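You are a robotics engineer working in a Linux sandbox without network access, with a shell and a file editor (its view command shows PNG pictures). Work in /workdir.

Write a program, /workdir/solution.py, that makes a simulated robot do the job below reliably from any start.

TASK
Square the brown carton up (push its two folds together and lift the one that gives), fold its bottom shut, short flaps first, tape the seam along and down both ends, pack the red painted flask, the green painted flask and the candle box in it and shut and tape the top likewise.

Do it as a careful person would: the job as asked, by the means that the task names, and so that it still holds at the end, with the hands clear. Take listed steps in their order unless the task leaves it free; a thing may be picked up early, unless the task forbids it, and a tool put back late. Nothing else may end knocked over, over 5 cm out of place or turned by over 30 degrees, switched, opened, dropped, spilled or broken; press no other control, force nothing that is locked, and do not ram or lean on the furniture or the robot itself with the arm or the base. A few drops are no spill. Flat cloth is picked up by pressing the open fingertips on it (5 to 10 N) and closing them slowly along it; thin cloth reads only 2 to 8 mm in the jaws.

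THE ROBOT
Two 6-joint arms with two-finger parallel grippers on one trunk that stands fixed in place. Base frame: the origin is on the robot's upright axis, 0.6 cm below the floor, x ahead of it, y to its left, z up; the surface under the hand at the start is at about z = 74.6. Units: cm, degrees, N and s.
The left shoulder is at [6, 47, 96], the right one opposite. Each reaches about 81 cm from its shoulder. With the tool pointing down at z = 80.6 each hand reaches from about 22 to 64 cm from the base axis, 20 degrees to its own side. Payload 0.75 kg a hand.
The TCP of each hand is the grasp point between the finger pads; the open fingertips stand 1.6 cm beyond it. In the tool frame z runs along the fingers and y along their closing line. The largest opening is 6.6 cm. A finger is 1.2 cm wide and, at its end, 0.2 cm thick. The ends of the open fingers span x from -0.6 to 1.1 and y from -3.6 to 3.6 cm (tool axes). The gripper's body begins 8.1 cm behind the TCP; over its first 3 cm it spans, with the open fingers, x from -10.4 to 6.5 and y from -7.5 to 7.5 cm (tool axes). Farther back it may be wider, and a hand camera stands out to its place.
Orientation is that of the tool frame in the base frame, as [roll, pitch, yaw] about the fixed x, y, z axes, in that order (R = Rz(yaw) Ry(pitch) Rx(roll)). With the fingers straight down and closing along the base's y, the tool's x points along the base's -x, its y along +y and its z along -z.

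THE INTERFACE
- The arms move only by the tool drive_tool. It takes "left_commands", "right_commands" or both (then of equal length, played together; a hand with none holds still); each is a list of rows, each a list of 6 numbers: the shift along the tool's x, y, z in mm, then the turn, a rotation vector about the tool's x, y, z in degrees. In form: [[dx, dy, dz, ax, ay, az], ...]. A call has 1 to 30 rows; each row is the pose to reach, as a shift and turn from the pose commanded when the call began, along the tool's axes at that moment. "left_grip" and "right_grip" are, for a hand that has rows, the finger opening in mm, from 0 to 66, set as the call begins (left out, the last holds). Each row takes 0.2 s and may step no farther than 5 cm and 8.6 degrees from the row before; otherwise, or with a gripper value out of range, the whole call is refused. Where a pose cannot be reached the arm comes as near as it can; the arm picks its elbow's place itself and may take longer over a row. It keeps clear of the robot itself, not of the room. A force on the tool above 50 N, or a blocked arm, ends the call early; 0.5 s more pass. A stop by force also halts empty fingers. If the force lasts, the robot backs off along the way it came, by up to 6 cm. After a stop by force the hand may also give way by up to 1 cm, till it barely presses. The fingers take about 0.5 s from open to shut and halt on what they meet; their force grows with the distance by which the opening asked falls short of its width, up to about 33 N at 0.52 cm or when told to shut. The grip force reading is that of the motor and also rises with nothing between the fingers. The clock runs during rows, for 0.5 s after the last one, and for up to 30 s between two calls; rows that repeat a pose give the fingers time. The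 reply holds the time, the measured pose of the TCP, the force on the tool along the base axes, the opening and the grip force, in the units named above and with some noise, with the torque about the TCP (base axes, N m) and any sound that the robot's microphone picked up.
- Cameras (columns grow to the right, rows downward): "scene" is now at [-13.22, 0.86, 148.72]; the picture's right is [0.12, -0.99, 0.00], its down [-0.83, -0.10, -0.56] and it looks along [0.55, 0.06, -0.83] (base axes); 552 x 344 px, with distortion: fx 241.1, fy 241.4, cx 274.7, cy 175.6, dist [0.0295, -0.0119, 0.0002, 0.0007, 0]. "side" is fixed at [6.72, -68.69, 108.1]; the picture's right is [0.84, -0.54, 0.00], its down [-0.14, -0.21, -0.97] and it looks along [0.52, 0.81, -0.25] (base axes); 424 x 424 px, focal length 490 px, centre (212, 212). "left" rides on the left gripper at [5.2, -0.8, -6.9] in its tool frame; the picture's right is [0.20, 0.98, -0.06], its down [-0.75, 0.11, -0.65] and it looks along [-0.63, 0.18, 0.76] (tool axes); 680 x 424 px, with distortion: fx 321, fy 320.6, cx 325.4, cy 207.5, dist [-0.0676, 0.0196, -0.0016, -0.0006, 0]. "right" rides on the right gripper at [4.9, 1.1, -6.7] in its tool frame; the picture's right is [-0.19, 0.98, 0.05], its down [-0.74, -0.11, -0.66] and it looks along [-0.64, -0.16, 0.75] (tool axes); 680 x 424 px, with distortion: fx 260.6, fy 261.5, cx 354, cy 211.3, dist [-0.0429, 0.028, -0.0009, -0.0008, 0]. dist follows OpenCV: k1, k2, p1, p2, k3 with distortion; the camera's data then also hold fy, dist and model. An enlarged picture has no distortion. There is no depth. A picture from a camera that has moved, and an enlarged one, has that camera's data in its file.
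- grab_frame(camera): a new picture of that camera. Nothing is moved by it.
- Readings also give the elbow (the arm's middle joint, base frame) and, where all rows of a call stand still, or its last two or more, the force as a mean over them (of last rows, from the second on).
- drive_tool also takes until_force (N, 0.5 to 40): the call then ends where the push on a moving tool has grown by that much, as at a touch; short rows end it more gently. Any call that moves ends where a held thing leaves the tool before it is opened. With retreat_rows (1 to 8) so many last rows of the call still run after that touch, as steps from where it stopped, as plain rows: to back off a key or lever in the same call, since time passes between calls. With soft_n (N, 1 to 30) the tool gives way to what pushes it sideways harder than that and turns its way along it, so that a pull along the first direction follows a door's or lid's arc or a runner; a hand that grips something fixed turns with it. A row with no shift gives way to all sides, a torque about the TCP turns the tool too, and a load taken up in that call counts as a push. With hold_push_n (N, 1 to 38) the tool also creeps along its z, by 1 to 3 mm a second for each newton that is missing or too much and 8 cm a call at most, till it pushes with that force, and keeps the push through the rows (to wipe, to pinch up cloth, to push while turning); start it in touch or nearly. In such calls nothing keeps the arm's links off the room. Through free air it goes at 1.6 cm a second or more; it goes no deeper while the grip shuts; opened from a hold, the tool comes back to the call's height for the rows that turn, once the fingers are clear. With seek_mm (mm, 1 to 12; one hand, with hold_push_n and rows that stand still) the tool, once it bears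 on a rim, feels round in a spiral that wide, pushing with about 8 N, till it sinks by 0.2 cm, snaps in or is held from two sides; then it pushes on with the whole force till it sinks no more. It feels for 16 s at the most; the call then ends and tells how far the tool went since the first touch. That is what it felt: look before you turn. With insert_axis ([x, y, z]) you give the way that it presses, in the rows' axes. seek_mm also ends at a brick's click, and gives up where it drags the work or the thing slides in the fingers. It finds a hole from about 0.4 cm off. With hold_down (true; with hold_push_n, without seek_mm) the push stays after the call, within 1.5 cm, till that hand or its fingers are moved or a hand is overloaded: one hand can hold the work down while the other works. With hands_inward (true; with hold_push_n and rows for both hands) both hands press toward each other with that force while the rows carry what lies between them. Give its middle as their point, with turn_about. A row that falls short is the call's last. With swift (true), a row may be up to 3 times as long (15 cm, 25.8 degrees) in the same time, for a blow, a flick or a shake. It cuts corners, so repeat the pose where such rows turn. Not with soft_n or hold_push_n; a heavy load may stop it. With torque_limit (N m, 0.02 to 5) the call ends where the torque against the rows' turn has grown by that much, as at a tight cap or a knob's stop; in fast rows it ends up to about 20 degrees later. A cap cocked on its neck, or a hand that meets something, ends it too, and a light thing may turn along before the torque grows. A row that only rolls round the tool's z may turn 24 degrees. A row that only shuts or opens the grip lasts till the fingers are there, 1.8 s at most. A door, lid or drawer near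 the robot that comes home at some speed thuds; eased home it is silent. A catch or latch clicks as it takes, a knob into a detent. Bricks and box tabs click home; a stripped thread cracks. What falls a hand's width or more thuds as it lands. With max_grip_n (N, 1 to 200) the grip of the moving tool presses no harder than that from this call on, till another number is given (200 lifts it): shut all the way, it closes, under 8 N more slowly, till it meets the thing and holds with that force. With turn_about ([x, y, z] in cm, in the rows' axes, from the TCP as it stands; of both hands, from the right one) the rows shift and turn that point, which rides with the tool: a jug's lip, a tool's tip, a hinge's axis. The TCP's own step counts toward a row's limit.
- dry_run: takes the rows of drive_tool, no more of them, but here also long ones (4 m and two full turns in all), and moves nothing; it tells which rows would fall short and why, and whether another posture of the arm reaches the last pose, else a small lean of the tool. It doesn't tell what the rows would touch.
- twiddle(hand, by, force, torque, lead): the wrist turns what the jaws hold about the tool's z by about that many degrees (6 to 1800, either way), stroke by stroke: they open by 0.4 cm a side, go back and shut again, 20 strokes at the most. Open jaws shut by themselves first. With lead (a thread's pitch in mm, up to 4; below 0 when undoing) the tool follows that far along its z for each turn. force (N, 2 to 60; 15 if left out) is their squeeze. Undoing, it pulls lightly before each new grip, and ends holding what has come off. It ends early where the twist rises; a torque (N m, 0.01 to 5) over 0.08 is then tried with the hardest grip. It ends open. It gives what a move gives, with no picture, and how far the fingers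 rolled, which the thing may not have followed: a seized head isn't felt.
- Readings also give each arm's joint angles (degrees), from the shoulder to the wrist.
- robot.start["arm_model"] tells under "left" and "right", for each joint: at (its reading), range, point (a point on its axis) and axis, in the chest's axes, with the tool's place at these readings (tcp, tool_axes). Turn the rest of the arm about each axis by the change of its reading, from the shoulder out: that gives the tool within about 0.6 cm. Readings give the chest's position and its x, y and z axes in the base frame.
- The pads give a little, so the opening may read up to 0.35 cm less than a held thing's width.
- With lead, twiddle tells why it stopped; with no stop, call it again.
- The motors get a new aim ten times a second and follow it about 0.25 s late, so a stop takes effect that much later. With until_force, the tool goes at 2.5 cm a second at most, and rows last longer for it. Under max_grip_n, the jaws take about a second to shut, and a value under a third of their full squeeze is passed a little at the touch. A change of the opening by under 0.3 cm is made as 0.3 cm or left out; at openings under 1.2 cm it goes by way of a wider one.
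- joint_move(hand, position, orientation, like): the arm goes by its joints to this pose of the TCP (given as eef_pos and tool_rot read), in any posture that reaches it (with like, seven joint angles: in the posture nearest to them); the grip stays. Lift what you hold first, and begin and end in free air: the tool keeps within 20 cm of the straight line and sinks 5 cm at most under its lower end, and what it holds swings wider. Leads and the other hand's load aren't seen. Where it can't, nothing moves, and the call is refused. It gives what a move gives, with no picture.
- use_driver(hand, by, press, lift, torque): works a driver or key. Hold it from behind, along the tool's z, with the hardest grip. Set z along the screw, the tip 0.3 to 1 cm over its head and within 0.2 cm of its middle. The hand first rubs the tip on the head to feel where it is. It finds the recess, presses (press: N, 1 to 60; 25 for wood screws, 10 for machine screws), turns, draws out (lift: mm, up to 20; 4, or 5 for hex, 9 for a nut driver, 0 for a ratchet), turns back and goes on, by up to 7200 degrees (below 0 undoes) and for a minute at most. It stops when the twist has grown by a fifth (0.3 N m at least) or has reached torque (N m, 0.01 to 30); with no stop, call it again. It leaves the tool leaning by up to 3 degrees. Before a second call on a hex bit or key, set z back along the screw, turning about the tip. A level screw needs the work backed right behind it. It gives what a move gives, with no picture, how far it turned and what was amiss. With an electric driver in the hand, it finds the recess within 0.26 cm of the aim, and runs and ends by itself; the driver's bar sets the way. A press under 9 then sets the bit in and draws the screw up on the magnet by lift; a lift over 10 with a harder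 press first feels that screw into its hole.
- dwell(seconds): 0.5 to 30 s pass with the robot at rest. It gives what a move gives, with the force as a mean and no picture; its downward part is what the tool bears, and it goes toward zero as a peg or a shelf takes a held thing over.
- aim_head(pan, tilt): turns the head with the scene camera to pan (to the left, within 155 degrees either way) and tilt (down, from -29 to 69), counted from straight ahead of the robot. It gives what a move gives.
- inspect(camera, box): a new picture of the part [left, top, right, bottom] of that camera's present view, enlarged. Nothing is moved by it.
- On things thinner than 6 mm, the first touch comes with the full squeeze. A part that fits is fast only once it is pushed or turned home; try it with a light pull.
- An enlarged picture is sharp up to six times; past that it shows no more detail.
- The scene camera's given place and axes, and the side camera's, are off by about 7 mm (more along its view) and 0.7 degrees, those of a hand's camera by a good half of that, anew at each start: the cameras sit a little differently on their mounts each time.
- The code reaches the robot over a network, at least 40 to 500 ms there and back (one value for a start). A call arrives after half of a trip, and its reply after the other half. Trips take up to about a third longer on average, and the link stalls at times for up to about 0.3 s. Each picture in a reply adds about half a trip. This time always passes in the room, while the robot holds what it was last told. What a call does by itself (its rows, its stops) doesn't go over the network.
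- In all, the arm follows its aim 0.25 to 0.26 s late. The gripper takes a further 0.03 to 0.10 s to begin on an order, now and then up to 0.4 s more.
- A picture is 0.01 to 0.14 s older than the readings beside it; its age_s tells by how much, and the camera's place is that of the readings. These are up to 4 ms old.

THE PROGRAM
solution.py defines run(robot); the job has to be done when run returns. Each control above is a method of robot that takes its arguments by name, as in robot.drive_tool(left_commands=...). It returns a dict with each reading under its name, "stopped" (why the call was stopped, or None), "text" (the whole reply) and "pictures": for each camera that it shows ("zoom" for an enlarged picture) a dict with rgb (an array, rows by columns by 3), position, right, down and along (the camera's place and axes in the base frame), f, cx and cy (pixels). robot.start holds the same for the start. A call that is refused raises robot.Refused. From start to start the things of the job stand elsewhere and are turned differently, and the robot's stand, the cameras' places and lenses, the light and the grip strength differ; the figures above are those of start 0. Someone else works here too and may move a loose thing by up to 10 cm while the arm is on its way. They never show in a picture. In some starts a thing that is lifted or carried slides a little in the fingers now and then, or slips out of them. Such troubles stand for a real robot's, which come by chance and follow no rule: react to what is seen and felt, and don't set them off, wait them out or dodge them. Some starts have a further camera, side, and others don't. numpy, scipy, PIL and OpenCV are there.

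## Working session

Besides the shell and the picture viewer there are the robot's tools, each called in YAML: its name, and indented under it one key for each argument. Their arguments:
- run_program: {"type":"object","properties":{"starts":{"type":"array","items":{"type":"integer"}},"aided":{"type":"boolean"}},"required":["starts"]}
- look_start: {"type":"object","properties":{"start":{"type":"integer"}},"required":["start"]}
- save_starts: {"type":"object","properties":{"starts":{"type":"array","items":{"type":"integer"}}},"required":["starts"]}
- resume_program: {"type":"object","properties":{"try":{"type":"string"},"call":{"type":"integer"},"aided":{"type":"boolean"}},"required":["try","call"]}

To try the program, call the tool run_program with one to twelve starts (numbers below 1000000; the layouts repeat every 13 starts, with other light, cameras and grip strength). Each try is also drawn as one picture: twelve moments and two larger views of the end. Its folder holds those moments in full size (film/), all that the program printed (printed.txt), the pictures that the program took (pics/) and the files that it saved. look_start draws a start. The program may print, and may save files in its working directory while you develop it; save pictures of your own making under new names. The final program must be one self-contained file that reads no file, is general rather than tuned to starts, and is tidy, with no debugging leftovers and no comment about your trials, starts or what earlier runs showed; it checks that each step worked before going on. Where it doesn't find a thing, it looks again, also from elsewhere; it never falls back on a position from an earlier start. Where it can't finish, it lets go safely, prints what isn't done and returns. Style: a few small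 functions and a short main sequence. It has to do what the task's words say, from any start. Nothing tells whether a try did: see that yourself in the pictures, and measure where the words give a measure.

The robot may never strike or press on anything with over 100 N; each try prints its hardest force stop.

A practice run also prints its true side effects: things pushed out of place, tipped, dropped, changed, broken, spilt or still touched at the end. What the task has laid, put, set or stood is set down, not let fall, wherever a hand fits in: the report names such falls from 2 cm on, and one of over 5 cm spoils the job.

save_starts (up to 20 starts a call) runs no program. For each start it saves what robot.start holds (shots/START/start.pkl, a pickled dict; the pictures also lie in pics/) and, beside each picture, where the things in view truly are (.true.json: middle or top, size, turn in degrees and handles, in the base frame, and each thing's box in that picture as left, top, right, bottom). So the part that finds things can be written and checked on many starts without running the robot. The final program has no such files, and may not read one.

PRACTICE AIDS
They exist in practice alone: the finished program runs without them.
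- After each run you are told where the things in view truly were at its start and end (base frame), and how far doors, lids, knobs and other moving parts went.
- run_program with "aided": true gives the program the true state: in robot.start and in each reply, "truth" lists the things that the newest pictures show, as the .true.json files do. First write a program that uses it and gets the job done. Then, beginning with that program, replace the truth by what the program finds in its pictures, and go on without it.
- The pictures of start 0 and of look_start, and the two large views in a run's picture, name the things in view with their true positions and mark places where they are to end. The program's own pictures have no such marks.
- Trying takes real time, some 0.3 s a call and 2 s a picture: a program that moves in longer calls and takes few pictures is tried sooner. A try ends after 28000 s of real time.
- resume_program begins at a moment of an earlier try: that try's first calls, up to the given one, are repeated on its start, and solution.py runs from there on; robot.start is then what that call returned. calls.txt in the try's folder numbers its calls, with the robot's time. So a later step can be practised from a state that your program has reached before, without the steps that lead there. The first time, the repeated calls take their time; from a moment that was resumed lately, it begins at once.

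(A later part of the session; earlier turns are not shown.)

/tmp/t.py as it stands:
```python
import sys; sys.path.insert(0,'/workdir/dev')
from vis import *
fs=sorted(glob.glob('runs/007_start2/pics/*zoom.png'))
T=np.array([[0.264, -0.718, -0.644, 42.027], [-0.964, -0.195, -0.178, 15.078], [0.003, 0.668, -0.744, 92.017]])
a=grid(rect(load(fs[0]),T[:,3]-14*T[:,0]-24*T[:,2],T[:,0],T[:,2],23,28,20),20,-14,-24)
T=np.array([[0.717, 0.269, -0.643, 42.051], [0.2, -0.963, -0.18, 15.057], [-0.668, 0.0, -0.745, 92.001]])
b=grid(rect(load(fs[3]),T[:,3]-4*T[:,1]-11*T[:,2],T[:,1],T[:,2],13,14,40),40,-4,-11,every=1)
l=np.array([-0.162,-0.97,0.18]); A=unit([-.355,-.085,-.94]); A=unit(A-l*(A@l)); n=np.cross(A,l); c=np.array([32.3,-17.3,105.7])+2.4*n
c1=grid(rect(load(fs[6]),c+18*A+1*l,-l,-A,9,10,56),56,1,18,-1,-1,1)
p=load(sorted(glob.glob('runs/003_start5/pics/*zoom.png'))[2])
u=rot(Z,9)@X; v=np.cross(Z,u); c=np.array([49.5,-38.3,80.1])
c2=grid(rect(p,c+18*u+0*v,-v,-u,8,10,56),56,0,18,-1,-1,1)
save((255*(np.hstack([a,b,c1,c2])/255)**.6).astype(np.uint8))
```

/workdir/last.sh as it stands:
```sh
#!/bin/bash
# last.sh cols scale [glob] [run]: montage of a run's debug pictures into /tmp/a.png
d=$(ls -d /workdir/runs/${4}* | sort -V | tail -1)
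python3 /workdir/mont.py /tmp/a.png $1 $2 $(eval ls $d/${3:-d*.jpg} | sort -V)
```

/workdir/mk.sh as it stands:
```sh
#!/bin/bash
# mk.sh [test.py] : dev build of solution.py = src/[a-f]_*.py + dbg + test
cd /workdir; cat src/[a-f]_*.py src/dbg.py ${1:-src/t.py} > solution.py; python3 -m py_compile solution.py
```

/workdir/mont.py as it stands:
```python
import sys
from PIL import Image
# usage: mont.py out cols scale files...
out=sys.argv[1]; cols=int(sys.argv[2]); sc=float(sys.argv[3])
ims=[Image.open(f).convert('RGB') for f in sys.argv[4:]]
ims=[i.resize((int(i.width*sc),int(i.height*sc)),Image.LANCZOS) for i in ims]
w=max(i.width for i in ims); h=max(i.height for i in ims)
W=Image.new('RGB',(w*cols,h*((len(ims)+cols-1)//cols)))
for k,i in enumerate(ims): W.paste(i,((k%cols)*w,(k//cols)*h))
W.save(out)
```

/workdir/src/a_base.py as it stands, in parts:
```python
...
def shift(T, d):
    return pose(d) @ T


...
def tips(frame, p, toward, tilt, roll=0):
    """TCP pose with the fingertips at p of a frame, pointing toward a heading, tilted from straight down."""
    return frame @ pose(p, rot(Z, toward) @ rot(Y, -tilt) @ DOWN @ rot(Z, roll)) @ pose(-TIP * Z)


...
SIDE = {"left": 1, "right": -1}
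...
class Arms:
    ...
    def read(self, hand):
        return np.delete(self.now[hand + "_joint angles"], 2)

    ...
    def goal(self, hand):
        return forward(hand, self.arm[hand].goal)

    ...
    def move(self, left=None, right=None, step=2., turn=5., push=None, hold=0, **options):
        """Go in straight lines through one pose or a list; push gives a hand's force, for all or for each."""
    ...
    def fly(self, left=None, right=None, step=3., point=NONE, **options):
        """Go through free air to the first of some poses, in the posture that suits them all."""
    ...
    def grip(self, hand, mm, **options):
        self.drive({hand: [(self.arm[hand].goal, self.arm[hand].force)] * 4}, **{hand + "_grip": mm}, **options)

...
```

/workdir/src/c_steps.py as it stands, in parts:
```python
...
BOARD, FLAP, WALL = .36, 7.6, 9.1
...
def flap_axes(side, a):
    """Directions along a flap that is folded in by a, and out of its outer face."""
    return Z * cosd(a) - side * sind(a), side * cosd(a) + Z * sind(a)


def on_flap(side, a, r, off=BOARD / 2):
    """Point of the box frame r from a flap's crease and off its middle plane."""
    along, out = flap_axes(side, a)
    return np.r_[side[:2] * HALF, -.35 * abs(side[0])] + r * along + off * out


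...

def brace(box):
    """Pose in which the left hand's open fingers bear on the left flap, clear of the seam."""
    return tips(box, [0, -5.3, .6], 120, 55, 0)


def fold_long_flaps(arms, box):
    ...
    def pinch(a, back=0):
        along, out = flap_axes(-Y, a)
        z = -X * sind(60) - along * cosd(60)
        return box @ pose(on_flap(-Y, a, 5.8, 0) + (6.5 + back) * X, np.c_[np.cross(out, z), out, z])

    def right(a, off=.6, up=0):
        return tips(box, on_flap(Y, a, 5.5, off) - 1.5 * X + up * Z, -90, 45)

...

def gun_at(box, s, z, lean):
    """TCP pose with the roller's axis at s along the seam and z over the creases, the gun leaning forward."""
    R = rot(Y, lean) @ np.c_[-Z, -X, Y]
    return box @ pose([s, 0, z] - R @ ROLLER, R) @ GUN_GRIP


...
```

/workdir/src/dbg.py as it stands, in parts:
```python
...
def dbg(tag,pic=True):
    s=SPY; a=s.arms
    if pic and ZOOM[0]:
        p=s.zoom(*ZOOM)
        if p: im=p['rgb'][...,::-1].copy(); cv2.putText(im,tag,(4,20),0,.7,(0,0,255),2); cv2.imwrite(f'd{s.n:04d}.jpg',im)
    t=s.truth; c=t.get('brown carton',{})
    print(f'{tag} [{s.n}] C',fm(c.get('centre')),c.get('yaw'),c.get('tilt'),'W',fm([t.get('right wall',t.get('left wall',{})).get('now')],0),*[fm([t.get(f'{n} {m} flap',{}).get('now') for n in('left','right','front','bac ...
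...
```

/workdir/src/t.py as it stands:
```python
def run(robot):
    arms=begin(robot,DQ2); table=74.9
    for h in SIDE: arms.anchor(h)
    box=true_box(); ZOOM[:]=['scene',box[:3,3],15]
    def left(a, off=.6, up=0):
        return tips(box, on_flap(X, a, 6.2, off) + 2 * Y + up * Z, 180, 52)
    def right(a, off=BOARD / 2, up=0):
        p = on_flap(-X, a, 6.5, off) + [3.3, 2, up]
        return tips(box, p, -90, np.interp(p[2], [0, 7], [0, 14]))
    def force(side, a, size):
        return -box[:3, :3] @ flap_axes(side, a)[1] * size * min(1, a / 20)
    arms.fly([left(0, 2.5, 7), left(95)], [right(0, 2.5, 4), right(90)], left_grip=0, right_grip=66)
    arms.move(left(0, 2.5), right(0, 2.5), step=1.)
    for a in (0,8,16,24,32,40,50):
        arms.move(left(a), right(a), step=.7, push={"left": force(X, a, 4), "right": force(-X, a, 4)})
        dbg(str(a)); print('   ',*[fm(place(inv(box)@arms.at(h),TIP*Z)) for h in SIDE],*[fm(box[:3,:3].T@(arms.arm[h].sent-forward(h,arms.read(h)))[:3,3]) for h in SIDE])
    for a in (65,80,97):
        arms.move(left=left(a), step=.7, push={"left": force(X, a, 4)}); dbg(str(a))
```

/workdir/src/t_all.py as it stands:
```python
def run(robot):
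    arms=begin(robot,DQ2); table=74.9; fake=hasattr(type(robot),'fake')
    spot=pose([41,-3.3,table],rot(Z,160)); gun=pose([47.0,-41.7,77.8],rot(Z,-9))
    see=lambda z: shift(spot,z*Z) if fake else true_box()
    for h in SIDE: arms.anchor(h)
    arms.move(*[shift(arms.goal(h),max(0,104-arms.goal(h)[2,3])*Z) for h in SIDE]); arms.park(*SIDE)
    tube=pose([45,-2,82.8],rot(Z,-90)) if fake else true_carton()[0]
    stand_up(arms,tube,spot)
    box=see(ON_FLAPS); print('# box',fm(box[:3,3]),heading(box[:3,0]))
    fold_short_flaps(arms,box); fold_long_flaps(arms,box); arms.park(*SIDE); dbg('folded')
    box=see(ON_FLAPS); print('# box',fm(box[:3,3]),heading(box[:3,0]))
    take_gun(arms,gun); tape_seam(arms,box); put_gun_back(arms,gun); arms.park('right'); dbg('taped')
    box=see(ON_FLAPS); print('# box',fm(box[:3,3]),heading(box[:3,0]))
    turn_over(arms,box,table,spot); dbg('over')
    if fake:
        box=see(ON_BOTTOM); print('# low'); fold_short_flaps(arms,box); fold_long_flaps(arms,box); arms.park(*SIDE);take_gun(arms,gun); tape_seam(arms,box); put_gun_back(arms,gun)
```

resume_program:
  try: "039_start2"
  call: 67
  aided: true

```text
start 2: the program ran to its end; ended at 146 s after 26 calls; force stops 0; side effects: carton left bottom is still touched; carton right bottom is still touched; carton back bottom is still touched; picture: runs/040_start2/film.png
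truly, at the start (base frame, cm): brown carton middle [45.2, -2.1, 75.1], turned -90.0 degrees; red painted flask middle [49.3, 22.9, 77.1], turned 73.0 degrees; brown carton inside top [41.2, -2.1, 82.8], turned -90.0 degrees; green painted flask middle [41.1, 27.8, 77.1], turned -84.0 degrees; candle box middle [57.5, 23.0, 77.0], turned -122.0 degrees; order tray middle [49.0, 24.3, 75.8], turned -99.0 degrees; brown carton back bottom flap middle [36.7, -17.1, 76.0], turned to 0.0 degrees (shut 90.0, open 0.0); brown carton front bottom flap middle [36.8, -2.1, 75.1], turned to 0.0 degrees (shut 90.0, open 0.0); brown carton left bottom flap middle [37.2, 0.4, 75.8], turned to 0.0 degrees (shut 90.0, open 0.0); brown carton right bottom flap middle [37.1, -19.6, 75.4], turned to -0.0 degrees (shut 90.0, open 0.0); brown carton back wall middle [45.1, -17.1, 76.0], turned to 178.0 degrees (shut 90.0, open 0.0); brown carton left wall middle [45.2, 0.4, 75.8], turned to 2.0 degrees (shut 90.0, open 0.0); brown carton back top flap middle [53.5, -17.2, 76.0], turned to 0.0 degrees (shut 90.0, open 0.0); brown carton left top flap middle [53.2, 0.3, 75.8], turned to 0.0 degrees (shut 90.0, open 0.0); brown carton front top flap middle [53.6, -2.2, 75.1], turned to 0.0 degrees (shut 90.0, open 0.0); checked cloth middle [71.2, 49.9, 77.0], its own corners [[78.0, 49.3, 78.0], [76.5, 41.9, 75.1], [77.1, 43.8, 77.8], [67.5, 60.9, 75.0]], 22% lying open
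truly, at the end (base frame, cm): brown carton middle [43.9, 3.7, 87.1], turned 159.0 degrees; red painted flask middle [49.3, 22.9, 77.1], turned 73.0 degrees; brown carton inside top [41.1, -3.5, 91.0], turned 159.0 degrees; green painted flask middle [41.1, 27.8, 77.1], turned -84.0 degrees; candle box middle [57.5, 23.0, 77.0], turned -122.0 degrees; brown carton right bottom flap middle [34.8, -1.1, 90.4], turned to 103.4 degrees (shut 90.0, open 0.0); brown carton back bottom flap middle [37.7, -10.4, 95.5], turned to 0.4 degrees (shut 90.0, open 0.0); brown carton left bottom flap middle [47.5, -5.9, 93.5], turned to 53.6 degrees (shut 90.0, open 0.0); brown carton right wall middle [31.4, 0.3, 87.1], turned to 87.6 degrees (shut 90.0, open 0.0); brown carton back wall middle [37.7, -10.4, 87.1], turned to 92.4 degrees (shut 90.0, open 0.0); brown carton front bottom flap middle [43.9, 3.6, 95.5], turned to 1.2 degrees (shut 90.0, open 0.0); brown carton left wall middle [50.3, -7.1, 87.1], turned to 87.6 degrees (shut 90.0, open 0.0); brown carton right top flap middle [31.4, 0.4, 79.1], turned to -0.0 degrees (shut 90.0, open 0.0); brown carton back top flap middle [37.7, -10.4, 78.7], turned to -0.2 degrees (shut 90.0, open 0.0); brown carton front top flap middle [43.9, 3.6, 78.7], turned to 0.9 degrees (shut 90.0, open 0.0); brown carton left top flap middle [50.3, -7.1, 79.1], turned to 0.0 degrees (shut 90.0, open 0.0)
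truly, parts that move: brown carton back bottom flap turns from 90 (shut) to 0 (open) degrees: 0 at the start, -1.8 to 0.8 on the way, 0.4 at the end; brown carton front bottom flap turns from 90 (shut) to 0 (open) degrees: 0 at the start, 0 to 1.2 on the way, 1.2 at the end; brown carton left bottom flap turns from 90 (shut) to 0 (open) degrees: 0 at the start, 0 to 53.6 on the way, 53.6 at the end; brown carton right bottom flap turns from 90 (shut) to 0 (open) degrees: -0 at the start, -0 to 103.4 on the way, 103.4 at the end; brown carton back wall turns from 90 (shut) to 0 (open) degrees: 178 at the start, 91.3 to 178 on the way, 92.4 at the end; brown carton left wall turns from 90 (shut) to 0 (open) degrees: 2 at the start, 2 to 88.7 on the way, 87.6 at the end; brown carton back top flap turns from 90 (shut) to 0 (open) degrees: 0 at the start, -0.3 to 0.6 on the way, -0.2 at the end; brown carton left top flap turns from 90 (shut) to 0 (open) degrees: 0 at the start, 0 to 0 on the way, 0 at the end
  jm left
  jm right
0 [8] C 43.9,3.9,87.1 160.0 90 W 88 0,-0,1,0 0,-0,0,0 e0.0,-0.2,-0.1 e0.1,-0.1,-0.4 
    10.7,2.2,5.8 -7.2,2.1,5.8 -0.2,0.2,0.8 0.2,-0.0,2.3
8 [10] C 43.8,3.9,87.1 160.0 90 W 88 5,4,1,0 0,-0,0,0 e0.0,-0.0,-0.0 e0.1,-0.1,-0.3 
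    9.9,2.0,5.8 -6.3,2.1,5.8 -0.6,0.0,0.8 0.8,-0.3,2.2
16 [12] C 43.9,3.8,87.1 159.0 90 W 88 12,13,1,0 0,-0,0,0 e-0.0,-0.2,-0.2 e0.1,-0.2,-0.2 
    9.0,2.2,5.6 -5.5,2.2,5.7 -0.8,-0.5,0.9 1.6,-0.6,1.9
24 [14] C 43.9,3.7,87.1 159.0 90 W 88 19,19,1,0 0,-0,0,0 e-0.1,-0.1,-0.2 e0.2,-0.2,-0.2 
    8.3,2.2,5.3 -4.7,2.2,5.5 -1.0,-0.6,0.8 1.9,-0.6,1.7
32 [16] C 43.9,3.7,87.1 159.0 90 W 88 28,25,1,0 0,-0,0,0 e-0.3,-0.3,-0.2 e0.2,-0.2,-0.1 
    7.6,2.4,5.0 -3.8,2.2,5.1 -1.1,-0.8,0.7 1.7,-0.5,1.5
40 [18] C 43.9,3.6,87.1 159.0 90 W 88 31,33,1,0 0,-0,0,1 e-0.3,-0.3,-0.2 e0.4,-0.6,0.2 
    6.9,2.4,4.5 -3.4,2.4,4.9 -1.1,-0.7,0.7 1.9,-0.7,0.2
50 [20] C 43.9,3.7,87.1 159.0 90 W 88 53,43,1,0 0,-0,1,-0 e-0.3,-0.2,-0.3 e-0.3,-0.0,-0.5 
    6.0,2.3,3.8 -1.7,2.1,3.5 -1.0,-0.6,0.6 0.9,-0.2,0.1
65 [22] C 43.9,3.7,87.1 159.0 90 W 88 53,62,1,0 0,-0,1,-0 e-0.3,-0.3,-0.2 e-0.3,-0.0,-0.5 
80 [24] C 43.9,3.7,87.1 159.0 90 W 88 53,79,1,0 0,-0,1,-0 e-0.3,-0.3,-0.3 e-0.3,-0.0,-0.5 
97 [26] C 43.9,3.7,87.1 159.0 90 W 88 54,103,1,0 0,-0,1,-0 e0.0,0.1,-0.8 e-0.4,0.0,-0.5
```

```bash
cd /workdir; ./last.sh 4 .75
```

```text
(no output)
```

View /tmp/a.png

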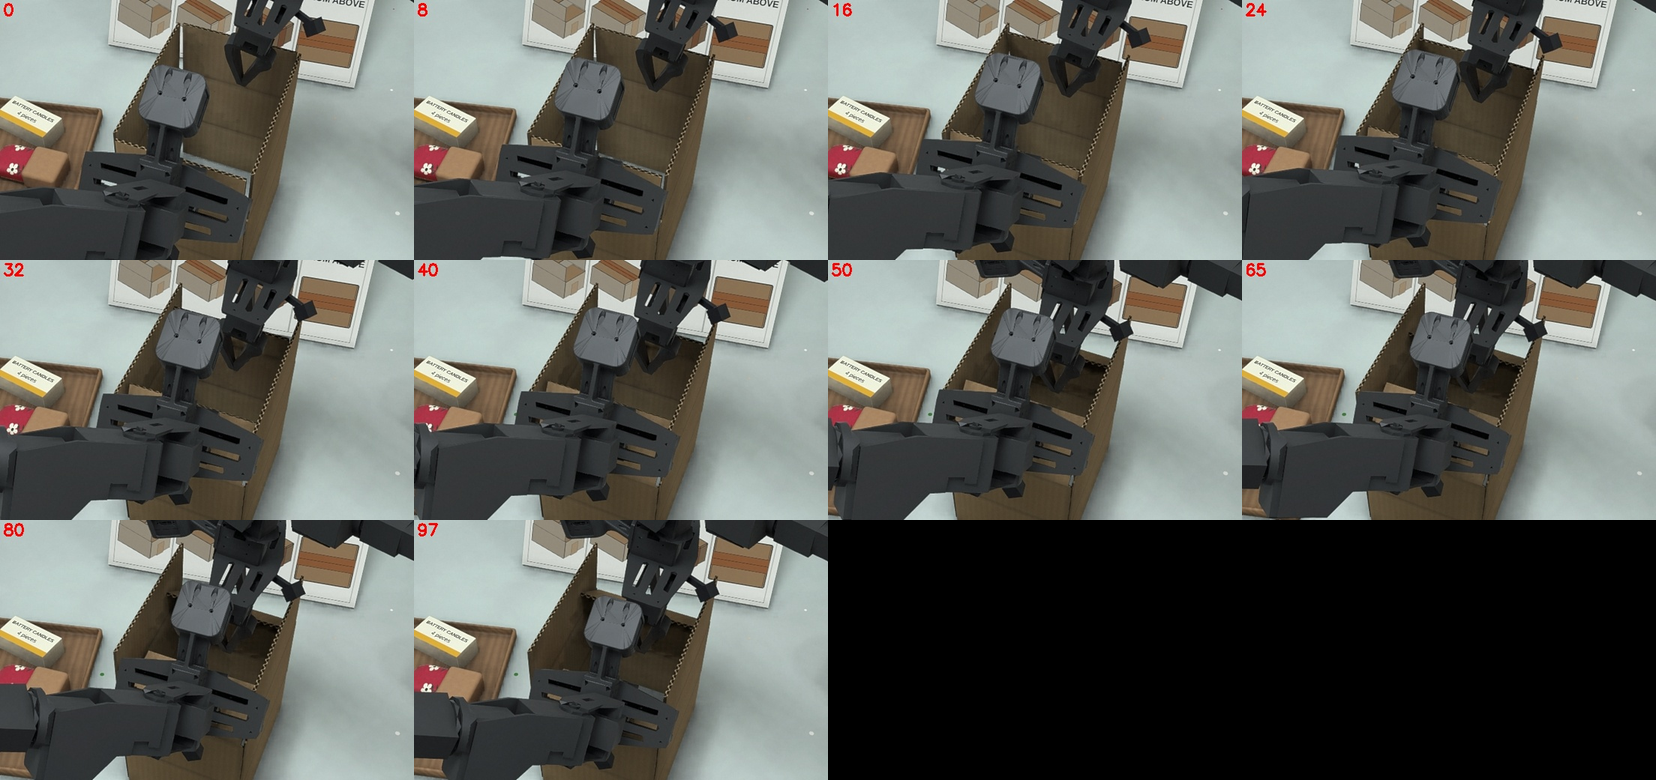

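```bash
cd /workdir; python3 - <<'EOF'
f='src/c_steps.py'; s=open(f).read()
a=s.index('    def left(a, off=.6, up=0):'); b=s.index('def brace')
s=s[:a]+'''    def left(a, off=.6, up=0, r=6.2, aside=2):
        return tips(box, on_flap(X, a, r, off) + [0, aside, up], 180, 52)

    def right(a, off=BOARD / 2, up=0):
        p = on_flap(-X, a, 6.6, off) + [3.3, 2, up]
        return tips(box, p, -90, np.interp(p[2], [0, 7], [0, 14]))

    def forces(side, angles):
        return [-box[:3, :3] @ flap_axes(side, a)[1] * min(4, a / 5) for a in angles]

    arms.fly([left(0, 2.5, 7), left(95)], [right(0, 2.5, 4), right(90)], left_grip=0, right_grip=66)
    arms.move(left(0, 2.5), right(0, 2.5), step=1.)
    A = [0, 12, 25, 38, 50]
    arms.move([left(a) for a in A], [right(a) for a in A], step=.5, push={"left": forces(X, A), "right": forces(-X, A)})
    dbg('short 50')
    A = [65, 80, 100]
    arms.move(left=[left(a) for a in A], step=.7, push={"left": forces(X, A)})
    arms.move(left=[left(70), left(40), left(40, r=5, aside=-1)], step=1.2)
    A = [60, 80, 95]
    arms.move(left=[left(a, r=5, aside=-1) for a in A], step=.7, push={"left": forces(X, A)})
    dbg('reseat')
    A = [65, 80, 90]
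    arms.move(right=[right(a) for a in A], step=.7, push={"right": forces(-X, A)})
    dbg('short 90')
    arms.move(left=shift(left(95, up=3, r=5, aside=-1), 9 * box[:3, 0]), right=right(90), push={"right": -6 * Z}, step=1.2)


'''+s[b:]
open(f,'w').write(s)
t=open('src/t_all.py').read().split('\n')
open('src/t.py','w').write('\n'.join(t[:5]+t[8:]))
EOF
./mk.sh; python3 fake.py
```

```text
# box 41.0,-3.3,91.6 160.0
# box 41.0,-3.3,91.6 160.0
# box 41.0,-3.3,91.6 160.0
# [[np.float64(16.053478056649098), np.float64(13.41911621320375)], [np.float64(15.43435836699129), np.float64(26.339387127777414)]]
# low
```

resume_program:
  try: "039_start2"
  call: 67
  aided: true

```text
start 2: the program crashed; ended at 181 s after 33 calls; force stops 0; side effects: none; picture: runs/041_start2/film.png
truly, at the start (base frame, cm): brown carton middle [45.2, -2.1, 75.1], turned -90.0 degrees; red painted flask middle [49.3, 22.9, 77.1], turned 73.0 degrees; brown carton inside top [41.2, -2.1, 82.8], turned -90.0 degrees; green painted flask middle [41.1, 27.8, 77.1], turned -84.0 degrees; candle box middle [57.5, 23.0, 77.0], turned -122.0 degrees; order tray middle [49.0, 24.3, 75.8], turned -99.0 degrees; brown carton back bottom flap middle [36.7, -17.1, 76.0], turned to 0.0 degrees (shut 90.0, open 0.0); brown carton front bottom flap middle [36.8, -2.1, 75.1], turned to 0.0 degrees (shut 90.0, open 0.0); brown carton left bottom flap middle [37.2, 0.4, 75.8], turned to 0.0 degrees (shut 90.0, open 0.0); brown carton right bottom flap middle [37.1, -19.6, 75.4], turned to -0.0 degrees (shut 90.0, open 0.0); brown carton back wall middle [45.1, -17.1, 76.0], turned to 178.0 degrees (shut 90.0, open 0.0); brown carton left wall middle [45.2, 0.4, 75.8],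 turned to 2.0 degrees (shut 90.0, open 0.0); brown carton back top flap middle [53.5, -17.2, 76.0], turned to 0.0 degrees (shut 90.0, open 0.0); brown carton left top flap middle [53.2, 0.3, 75.8], turned to 0.0 degrees (shut 90.0, open 0.0); brown carton front top flap middle [53.6, -2.2, 75.1], turned to 0.0 degrees (shut 90.0, open 0.0); checked cloth middle [71.2, 49.9, 77.0], its own corners [[78.0, 49.3, 78.0], [76.5, 41.9, 75.1], [77.1, 43.8, 77.8], [67.5, 60.9, 75.0]], 22% lying open
truly, at the end (base frame, cm): brown carton middle [44.8, 11.1, 87.1], turned -177.0 degrees; red painted flask middle [49.3, 22.9, 77.1], turned 73.0 degrees; brown carton inside top [45.2, 3.4, 91.0], turned -177.0 degrees; green painted flask middle [41.1, 27.8, 77.1], turned -84.0 degrees; candle box middle [57.5, 23.0, 77.0], turned -122.0 degrees; brown carton back bottom flap middle [45.0, -4.3, 95.5], turned to -0.4 degrees (shut 90.0, open 0.0); brown carton back wall middle [45.0, -4.3, 87.1], turned to 92.5 degrees (shut 90.0, open 0.0); brown carton right bottom flap middle [38.5, 2.9, 91.8], turned to 81.5 degrees (shut 90.0, open 0.0); brown carton front bottom flap middle [44.9, 9.0, 94.8], turned to 33.6 degrees (shut 90.0, open 0.0); brown carton right wall middle [34.7, 2.9, 87.1], turned to 87.5 degrees (shut 90.0, open 0.0); brown carton back top flap middle [45.0, -4.2, 78.7], turned to 1.0 degrees (shut 90.0, open 0.0); brown carton left bottom flap middle [51.3, 3.9, 91.4], turned to 88.3 degrees (shut 90.0, open 0.0); brown carton right top flap middle [34.7, 2.9, 79.1], turned to 0.0 degrees (shut 90.0, open 0.0); brown carton left wall middle [55.1, 3.9, 87.1], turned to 87.5 degrees (shut 90.0, open 0.0); brown carton left top flap middle [55.1, 3.9,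 79.1], turned to -0.0 degrees (shut 90.0, open 0.0); brown carton front top flap middle [44.8, 11.0, 78.7], turned to 1.4 degrees (shut 90.0, open 0.0)
truly, parts that move: brown carton back bottom flap turns from 90 (shut) to 0 (open) degrees: 0 at the start, -0.4 to 9.6 on the way, -0.4 at the end; brown carton front bottom flap turns from 90 (shut) to 0 (open) degrees: 0 at the start, -1.2 to 65.9 on the way, 33.6 at the end; brown carton left bottom flap turns from 90 (shut) to 0 (open) degrees: 0 at the start, 0 to 96.2 on the way, 88.3 at the end; brown carton right bottom flap turns from 90 (shut) to 0 (open) degrees: -0 at the start, -0 to 105.5 on the way, 81.5 at the end; brown carton back wall turns from 90 (shut) to 0 (open) degrees: 178 at the start, 92 to 178 on the way, 92.5 at the end; brown carton left wall turns from 90 (shut) to 0 (open) degrees: 2 at the start, 2 to 88 on the way, 87.5 at the end; brown carton back top flap turns from 90 (shut) to 0 (open) degrees: 0 at the start, -0.4 to 1 on the way, 1 at the end; brown carton left top flap turns from 90 (shut) to 0 (open) degrees: 0 at the start, 0 to 0 on the way, -0 at the end
  jm left
  jm right
# box 41.0,-3.3,91.6 159.7580756985135
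short 50 [9] C 43.9,3.6,87.1 158.0 90 W 88 53,43,1,0 0,-0,1,0 e-0.3,-0.2,-0.1 e-0.3,-0.1,-0.6 
reseat [13] C 43.8,3.5,87.1 158.0 90 W 87 54,102,1,0 0,-0,0,0 e-0.0,0.1,-0.6 e-0.4,-0.0,-0.6 
short 90 [15] C 43.8,3.6,87.1 158.0 90 W 87 92,102,0,0 0,-0,1,0 e0.0,0.1,-0.7 e-0.1,-0.0,-0.4 
pinch [20] C 43.8,3.7,87.1 158.0 90 W 87 95,95,-1,0 0,-0,1,-0 e0.0,-0.2,-0.0 e-0.0,0.0,-0.7 
long 1 [22] C 43.8,3.7,87.1 158.0 90 W 87 96,95,60,0 0,-0,1,-0 e-0.2,-0.3,-0.2 e-0.1,0.1,-0.9 
long 2 [27] C 45.5,5.9,87.0 163.0 87 W 88 89,87,66,10 0,-0,6,-0 e1.7,1.4,-0.5 e0.4,-0.6,-0.9 
long 2 flat [32] C 37.9,10.2,87.1 -166.0 90 W 88 88,82,33,1 0,-0,1,-0 e0.1,0.1,-0.2 e-0.4,-0.3,-1.6 
  STOPPED stopped in row 19 (left hand): the held thing left the tool; the commanded pose is now the measured one
  TXT stopped in row 19 (left hand): the held thing left the tool; the commanded pose is now the measured one
Traceback (most recent call last):
  File "solution.py", line 572, in run
    fold_short_flaps(arms,box); fold_long_flaps(arms,box); arms.park(*SIDE); dbg('folded')
                                ~~~~~~~~~~~~~~~^^^^^^^^^^
  File "solution.py", line 357, in fold_long_flaps
    arms.fly(left=[tips(box, [6, -6, 10], 120, 55), brace(box)], left_grip=0)
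    ~~~~~~~~^^^^^^^^^^^^^^^^^^^^^^^^^^^^^^^^^^^^^^^^^^^^^^^^^^^^^^^^^^^^^^^^^
  File "solution.py", line 259, in fly
    self.drive(rows, **options)
    ~~~~~~~~~~^^^^^^^^^^^^^^^^^
  File "solution.py", line 533, in drive
    return _drive(self,rows,**k)
  File "solution.py", line 208, in drive
    raise Failed(f"the arm was stopped: {self.now['stopped']}")
<run_path>.Failed: the arm was stopped: stopped in row 19 (left hand): the held thing left the tool; the commanded pose is now the measured one
```

```bash
cd /workdir; ./last.sh 6 .7
```

```text
(no output)
```

View /tmp/a.png

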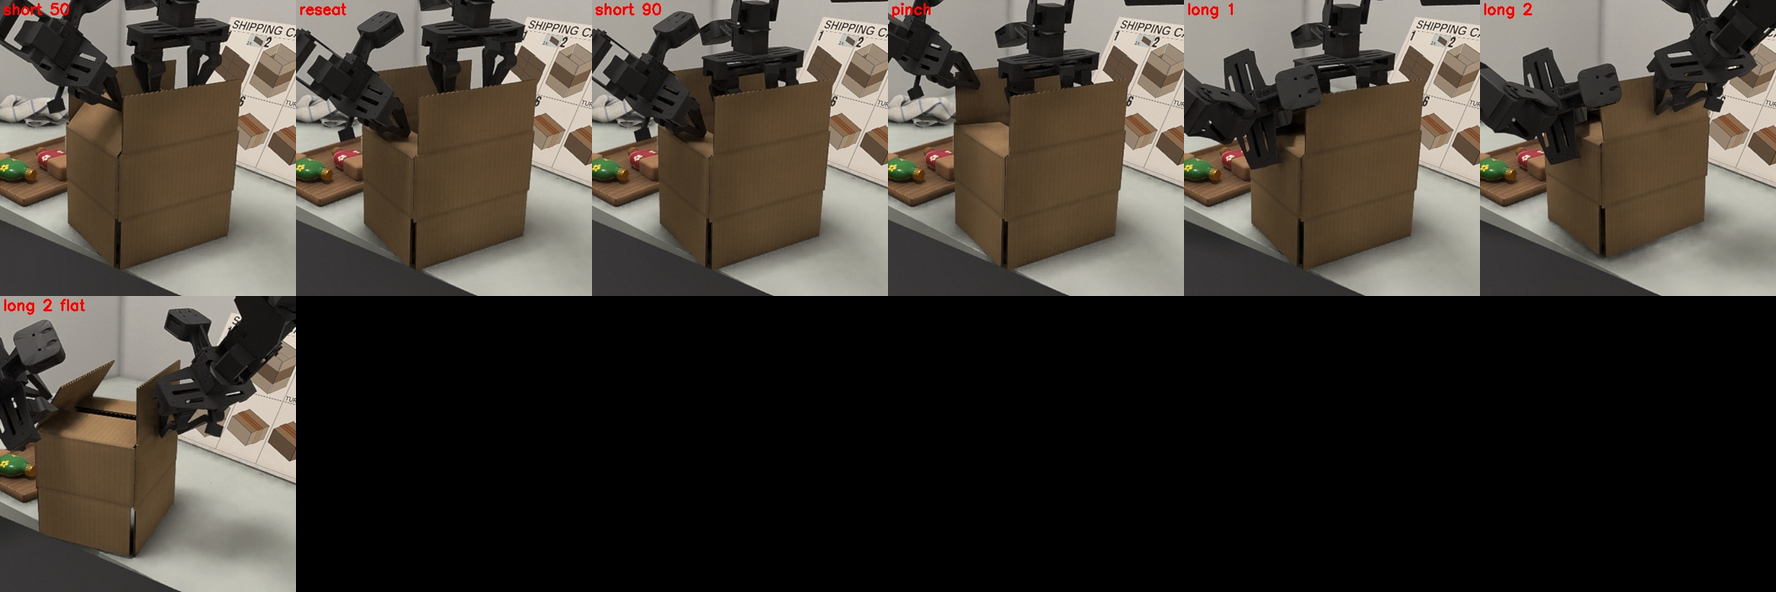

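```bash
cd /workdir; python3 - <<'EOF'
f='src/c_steps.py'; s=open(f).read()
a=s.index('    def right(a, off=.6, up=0):\n        return tips(box, on_flap(Y'); b=s.index('def gun_at')
s=s[:a]+'''    def left(a, off=.6, up=0):
        return tips(box, on_flap(-Y, a, 5.2, off) + [3, 0, up], 125, 58)

    def right(a, off=.6, up=0):
        return tips(box, on_flap(Y, a, 5.6, off) + [-1.5, 0, up], -75, 55)

    R = box[:3, :3]
    arms.fly(left=[pinch(0, 8), pinch(62)], left_grip=45)
    arms.move(left=pinch(0), step=1.)
    arms.grip("left", 0)
    A = [15, 30, 45, 62]
    arms.move(left=[pinch(a) for a in A], push={"left": [-4 * R @ sum(flap_axes(-Y, a)) for a in A]}, step=.7)
    dbg('long 1')
    arms.move(left=pinch(36), step=.7)
    arms.grip("left", 30)
    arms.move(left=pinch(36, 8))
    arms.fly(left=[shift(left(0, 3), 9 * R[:, 0]), left(90)], left_grip=0)
    arms.move(left=left(0, 3))
    A = [30, 45, 60, 75, 90]
    arms.move(left=[left(a) for a in A], push={"left": [(30 - a) / 8 * R @ flap_axes(-Y, a)[1] for a in A]}, step=.7)
    arms.move(left=left(90), push={"left": -15 * Z}, step=.7)
    dbg('long 1 flat')
    arms.move(right=tips(box, [-3, 2, 10], -90, 20))
    arms.fly(right=[right(0, 2.5, 5), right(90)], right_grip=0)
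    arms.move(right=right(0, 2.5))
    A = [0, 15, 30, 45, 60, 75, 90]
    push = np.array([-min(6, a / 3) * R @ flap_axes(Y, a)[1] for a in A])
    arms.move(left(90), [right(a) for a in A], step=.6, push={"left": -push * [1, 1, 0] - 15 * Z, "right": push})
    arms.move(right=right(90), push={"right": -10 * Z}, hold=8)
    dbg('both flat')
    arms.move(*[shift(arms.goal(h), R @ [0, -6 * s, 10]) for h, s in SIDE.items()], step=1.2)


'''+s[b:]
open(f,'w').write(s)
EOF
./mk.sh; python3 fake.py
```

```text
# box 41.0,-3.3,91.6 160.0
# box 41.0,-3.3,91.6 160.0
# box 41.0,-3.3,91.6 160.0
# [[np.float64(16.053478056649098), np.float64(13.41911621320375)], [np.float64(15.43435836699129), np.float64(26.339387127777414)]]
# low
```

resume_program:
  try: "039_start2"
  call: 67
  aided: true

```text
start 2: the program crashed; ended at 236 s after 51 calls; force stops 1, the hardest at 50 N; side effects: carton right bottom is still touched; carton front bottom is still touched; tape gun is still touched; picture: runs/042_start2/film.png
truly, at the start (base frame, cm): brown carton middle [45.2, -2.1, 75.1], turned -90.0 degrees; red painted flask middle [49.3, 22.9, 77.1], turned 73.0 degrees; brown carton inside top [41.2, -2.1, 82.8], turned -90.0 degrees; green painted flask middle [41.1, 27.8, 77.1], turned -84.0 degrees; candle box middle [57.5, 23.0, 77.0], turned -122.0 degrees; order tray middle [49.0, 24.3, 75.8], turned -99.0 degrees; brown carton back bottom flap middle [36.7, -17.1, 76.0], turned to 0.0 degrees (shut 90.0, open 0.0); brown carton front bottom flap middle [36.8, -2.1, 75.1], turned to 0.0 degrees (shut 90.0, open 0.0); brown carton left bottom flap middle [37.2, 0.4, 75.8], turned to 0.0 degrees (shut 90.0, open 0.0); brown carton right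 bottom flap middle [37.1, -19.6, 75.4], turned to -0.0 degrees (shut 90.0, open 0.0); brown carton back wall middle [45.1, -17.1, 76.0], turned to 178.0 degrees (shut 90.0, open 0.0); brown carton left wall middle [45.2, 0.4, 75.8], turned to 2.0 degrees (shut 90.0, open 0.0); brown carton back top flap middle [53.5, -17.2, 76.0], turned to 0.0 degrees (shut 90.0, open 0.0); brown carton left top flap middle [53.2, 0.3, 75.8], turned to 0.0 degrees (shut 90.0, open 0.0); brown carton front top flap middle [53.6, -2.2, 75.1], turned to 0.0 degrees (shut 90.0, open 0.0); checked cloth middle [71.2, 49.9, 77.0], its own corners [[78.0, 49.3, 78.0], [76.5, 41.9, 75.1], [77.1, 43.8, 77.8], [67.5, 60.9, 75.0]], 22% lying open
truly, at the end (base frame, cm): brown carton middle [45.9, 9.8, 87.0], turned 165.0 degrees; red painted flask middle [49.3, 22.9, 77.1], turned 73.0 degrees; brown carton inside top [43.9, 2.4, 91.0], turned 165.0 degrees; green painted flask middle [41.1, 27.8, 77.1], turned -84.0 degrees; candle box middle [57.5, 23.0, 77.0], turned -122.0 degrees; brown carton right bottom flap middle [37.4, 4.1, 91.2], turned to 89.8 degrees (shut 90.0, open 0.0); brown carton right wall middle [33.8, 5.2, 87.0], turned to 87.4 degrees (shut 90.0, open 0.0); red tape gun middle [61.4, -2.9, 94.3], turned -145.0 degrees; brown carton front bottom flap middle [44.9, 6.2, 91.6], turned to 90.0 degrees (shut 90.0, open 0.0); brown carton back bottom flap middle [41.3, -4.7, 95.5], turned to 0.3 degrees (shut 90.0, open 0.0); brown carton back wall middle [41.3, -4.8, 87.1], turned to 92.6 degrees (shut 90.0, open 0.0); brown carton left bottom flap middle [49.8, 1.0, 91.2], turned to 89.7 degrees (shut 90.0, open 0.0); brown carton left wall middle [53.4, -0.2, 87.0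], turned to 87.4 degrees (shut 90.0, open 0.0); brown carton right top flap middle [33.8, 5.2, 79.0], turned to 0.4 degrees (shut 90.0, open 0.0); brown carton back top flap middle [41.2, -4.9, 78.7], turned to -1.0 degrees (shut 90.0, open 0.0); brown carton front top flap middle [45.8, 9.2, 78.7], turned to 9.6 degrees (shut 90.0, open 0.0)
truly, parts that move: brown carton back bottom flap turns from 90 (shut) to 0 (open) degrees: 0 at the start, -1 to 1.5 on the way, 0.3 at the end; brown carton front bottom flap turns from 90 (shut) to 0 (open) degrees: 0 at the start, -1.4 to 90.4 on the way, 90 at the end; brown carton left bottom flap turns from 90 (shut) to 0 (open) degrees: 0 at the start, 0 to 94 on the way, 89.7 at the end; brown carton right bottom flap turns from 90 (shut) to 0 (open) degrees: -0 at the start, -0 to 105.3 on the way, 89.8 at the end; brown carton back wall turns from 90 (shut) to 0 (open) degrees: 178 at the start, 92 to 178 on the way, 92.6 at the end; brown carton left wall turns from 90 (shut) to 0 (open) degrees: 2 at the start, 2 to 88 on the way, 87.4 at the end; brown carton back top flap turns from 90 (shut) to 0 (open) degrees: 0 at the start, -4.8 to 1 on the way, -1 at the end; brown carton left top flap turns from 90 (shut) to 0 (open) degrees: 0 at the start, 0 to 0 on the way, 0 at the end
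 43.8,3.5,87.1 158.0 90 W 88 94,93,60,-1 0,-0,1,0 e-0.3,-0.4,-0.2 e-0.0,-0.1,-0.6 
long 1 flat [29] C 43.8,3.5,87.1 158.0 90 W 87 94,93,90,-1 0,-0,1,0 e0.1,-0.0,-0.0 e-0.1,-0.1,-0.6 
both flat [35] C 45.7,8.2,86.7 167.0 89 W 87 90,90,90,2 0,0,19,-5 e0.5,0.6,-0.5 e1.0,-1.3,-0.9 
folded [38] C 45.9,9.4,87.0 165.0 90 W 88 89,85,51,1 0,0,8,-1 e-0.2,-0.0,0.4 e-0.1,-0.1,0.2 
# box 43.5,2.1,91.6 164.63983378201556
# LIMIT right 27,51,14,41,68,127 jump 6 ['take_gun(arms,gun); tape_seam(arms,box); put_gun_back(arms,g', 'arms.fly(right=[gun_at(box, -end - 3, 5, 0), gun_at(box, -en']
# LIMIT right 28,57,14,44,68,134 jump 17 ['roll((-end - 1.5, foot, 0), step=1.2)', 'arms.move(right=[gun_at(box, *p) for p in points], push={"ri']
  STOPPED stopped in row 2 (right hand): the force on the tool passed its limit at 50 N (the readings are from after the stop); the commanded pose is now the measured one
  TXT stops so far: 1, the hardest at 50 N
  TXT stopped in row 2 (right hand): the force on the tool passed its limit at 50 N (the readings are from after the stop); the commanded pose is now the measured one
Traceback (most recent call last):
  File "solution.py", line 574, in run
    take_gun(arms,gun); tape_seam(arms,box); put_gun_back(arms,gun); arms.park('right'); dbg('taped')
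                        ~~~~~~~~~^^^^^^^^^^
  File "solution.py", line 410, in tape_seam
    roll((-end - 1.5, foot, 0), step=1.2)
    ~~~~^^^^^^^^^^^^^^^^^^^^^^^^^^^^^^^^^
  File "solution.py", line 399, in roll
    arms.move(right=[gun_at(box, *p) for p in points], push={"right": box[:3, :3] @ push}, step=step)
    ~~~~~~~~~^^^^^^^^^^^^^^^^^^^^^^^^^^^^^^^^^^^^^^^^^^^^^^^^^^^^^^^^^^^^^^^^^^^^^^^^^^^^^^^^^^^^^^^^
  File "solution.py", line 228, in move
    self.drive({h: way + way[-1:] * hold for h, way in rows.items()}, **options)
    ~~~~~~~~~~^^^^^^^^^^^^^^^^^^^^^^^^^^^^^^^^^^^^^^^^^^^^^^^^^^^^^^^^^^^^^^^^^^
  File "solution.py", line 533, in drive
    return _drive(self,rows,**k)
  File "solution.py", line 208, in drive
    raise Failed(f"the arm was stopped: {self.now['stopped']}")
<run_path>.Failed: the arm was stopped: stopped in row 2 (right hand): the force on the tool passed its limit at 50 N (the readings are from after the stop); the commanded pose is now the measured one
```

```bash
cd /workdir; ./last.sh 6 .7
```

```text
(no output)
```

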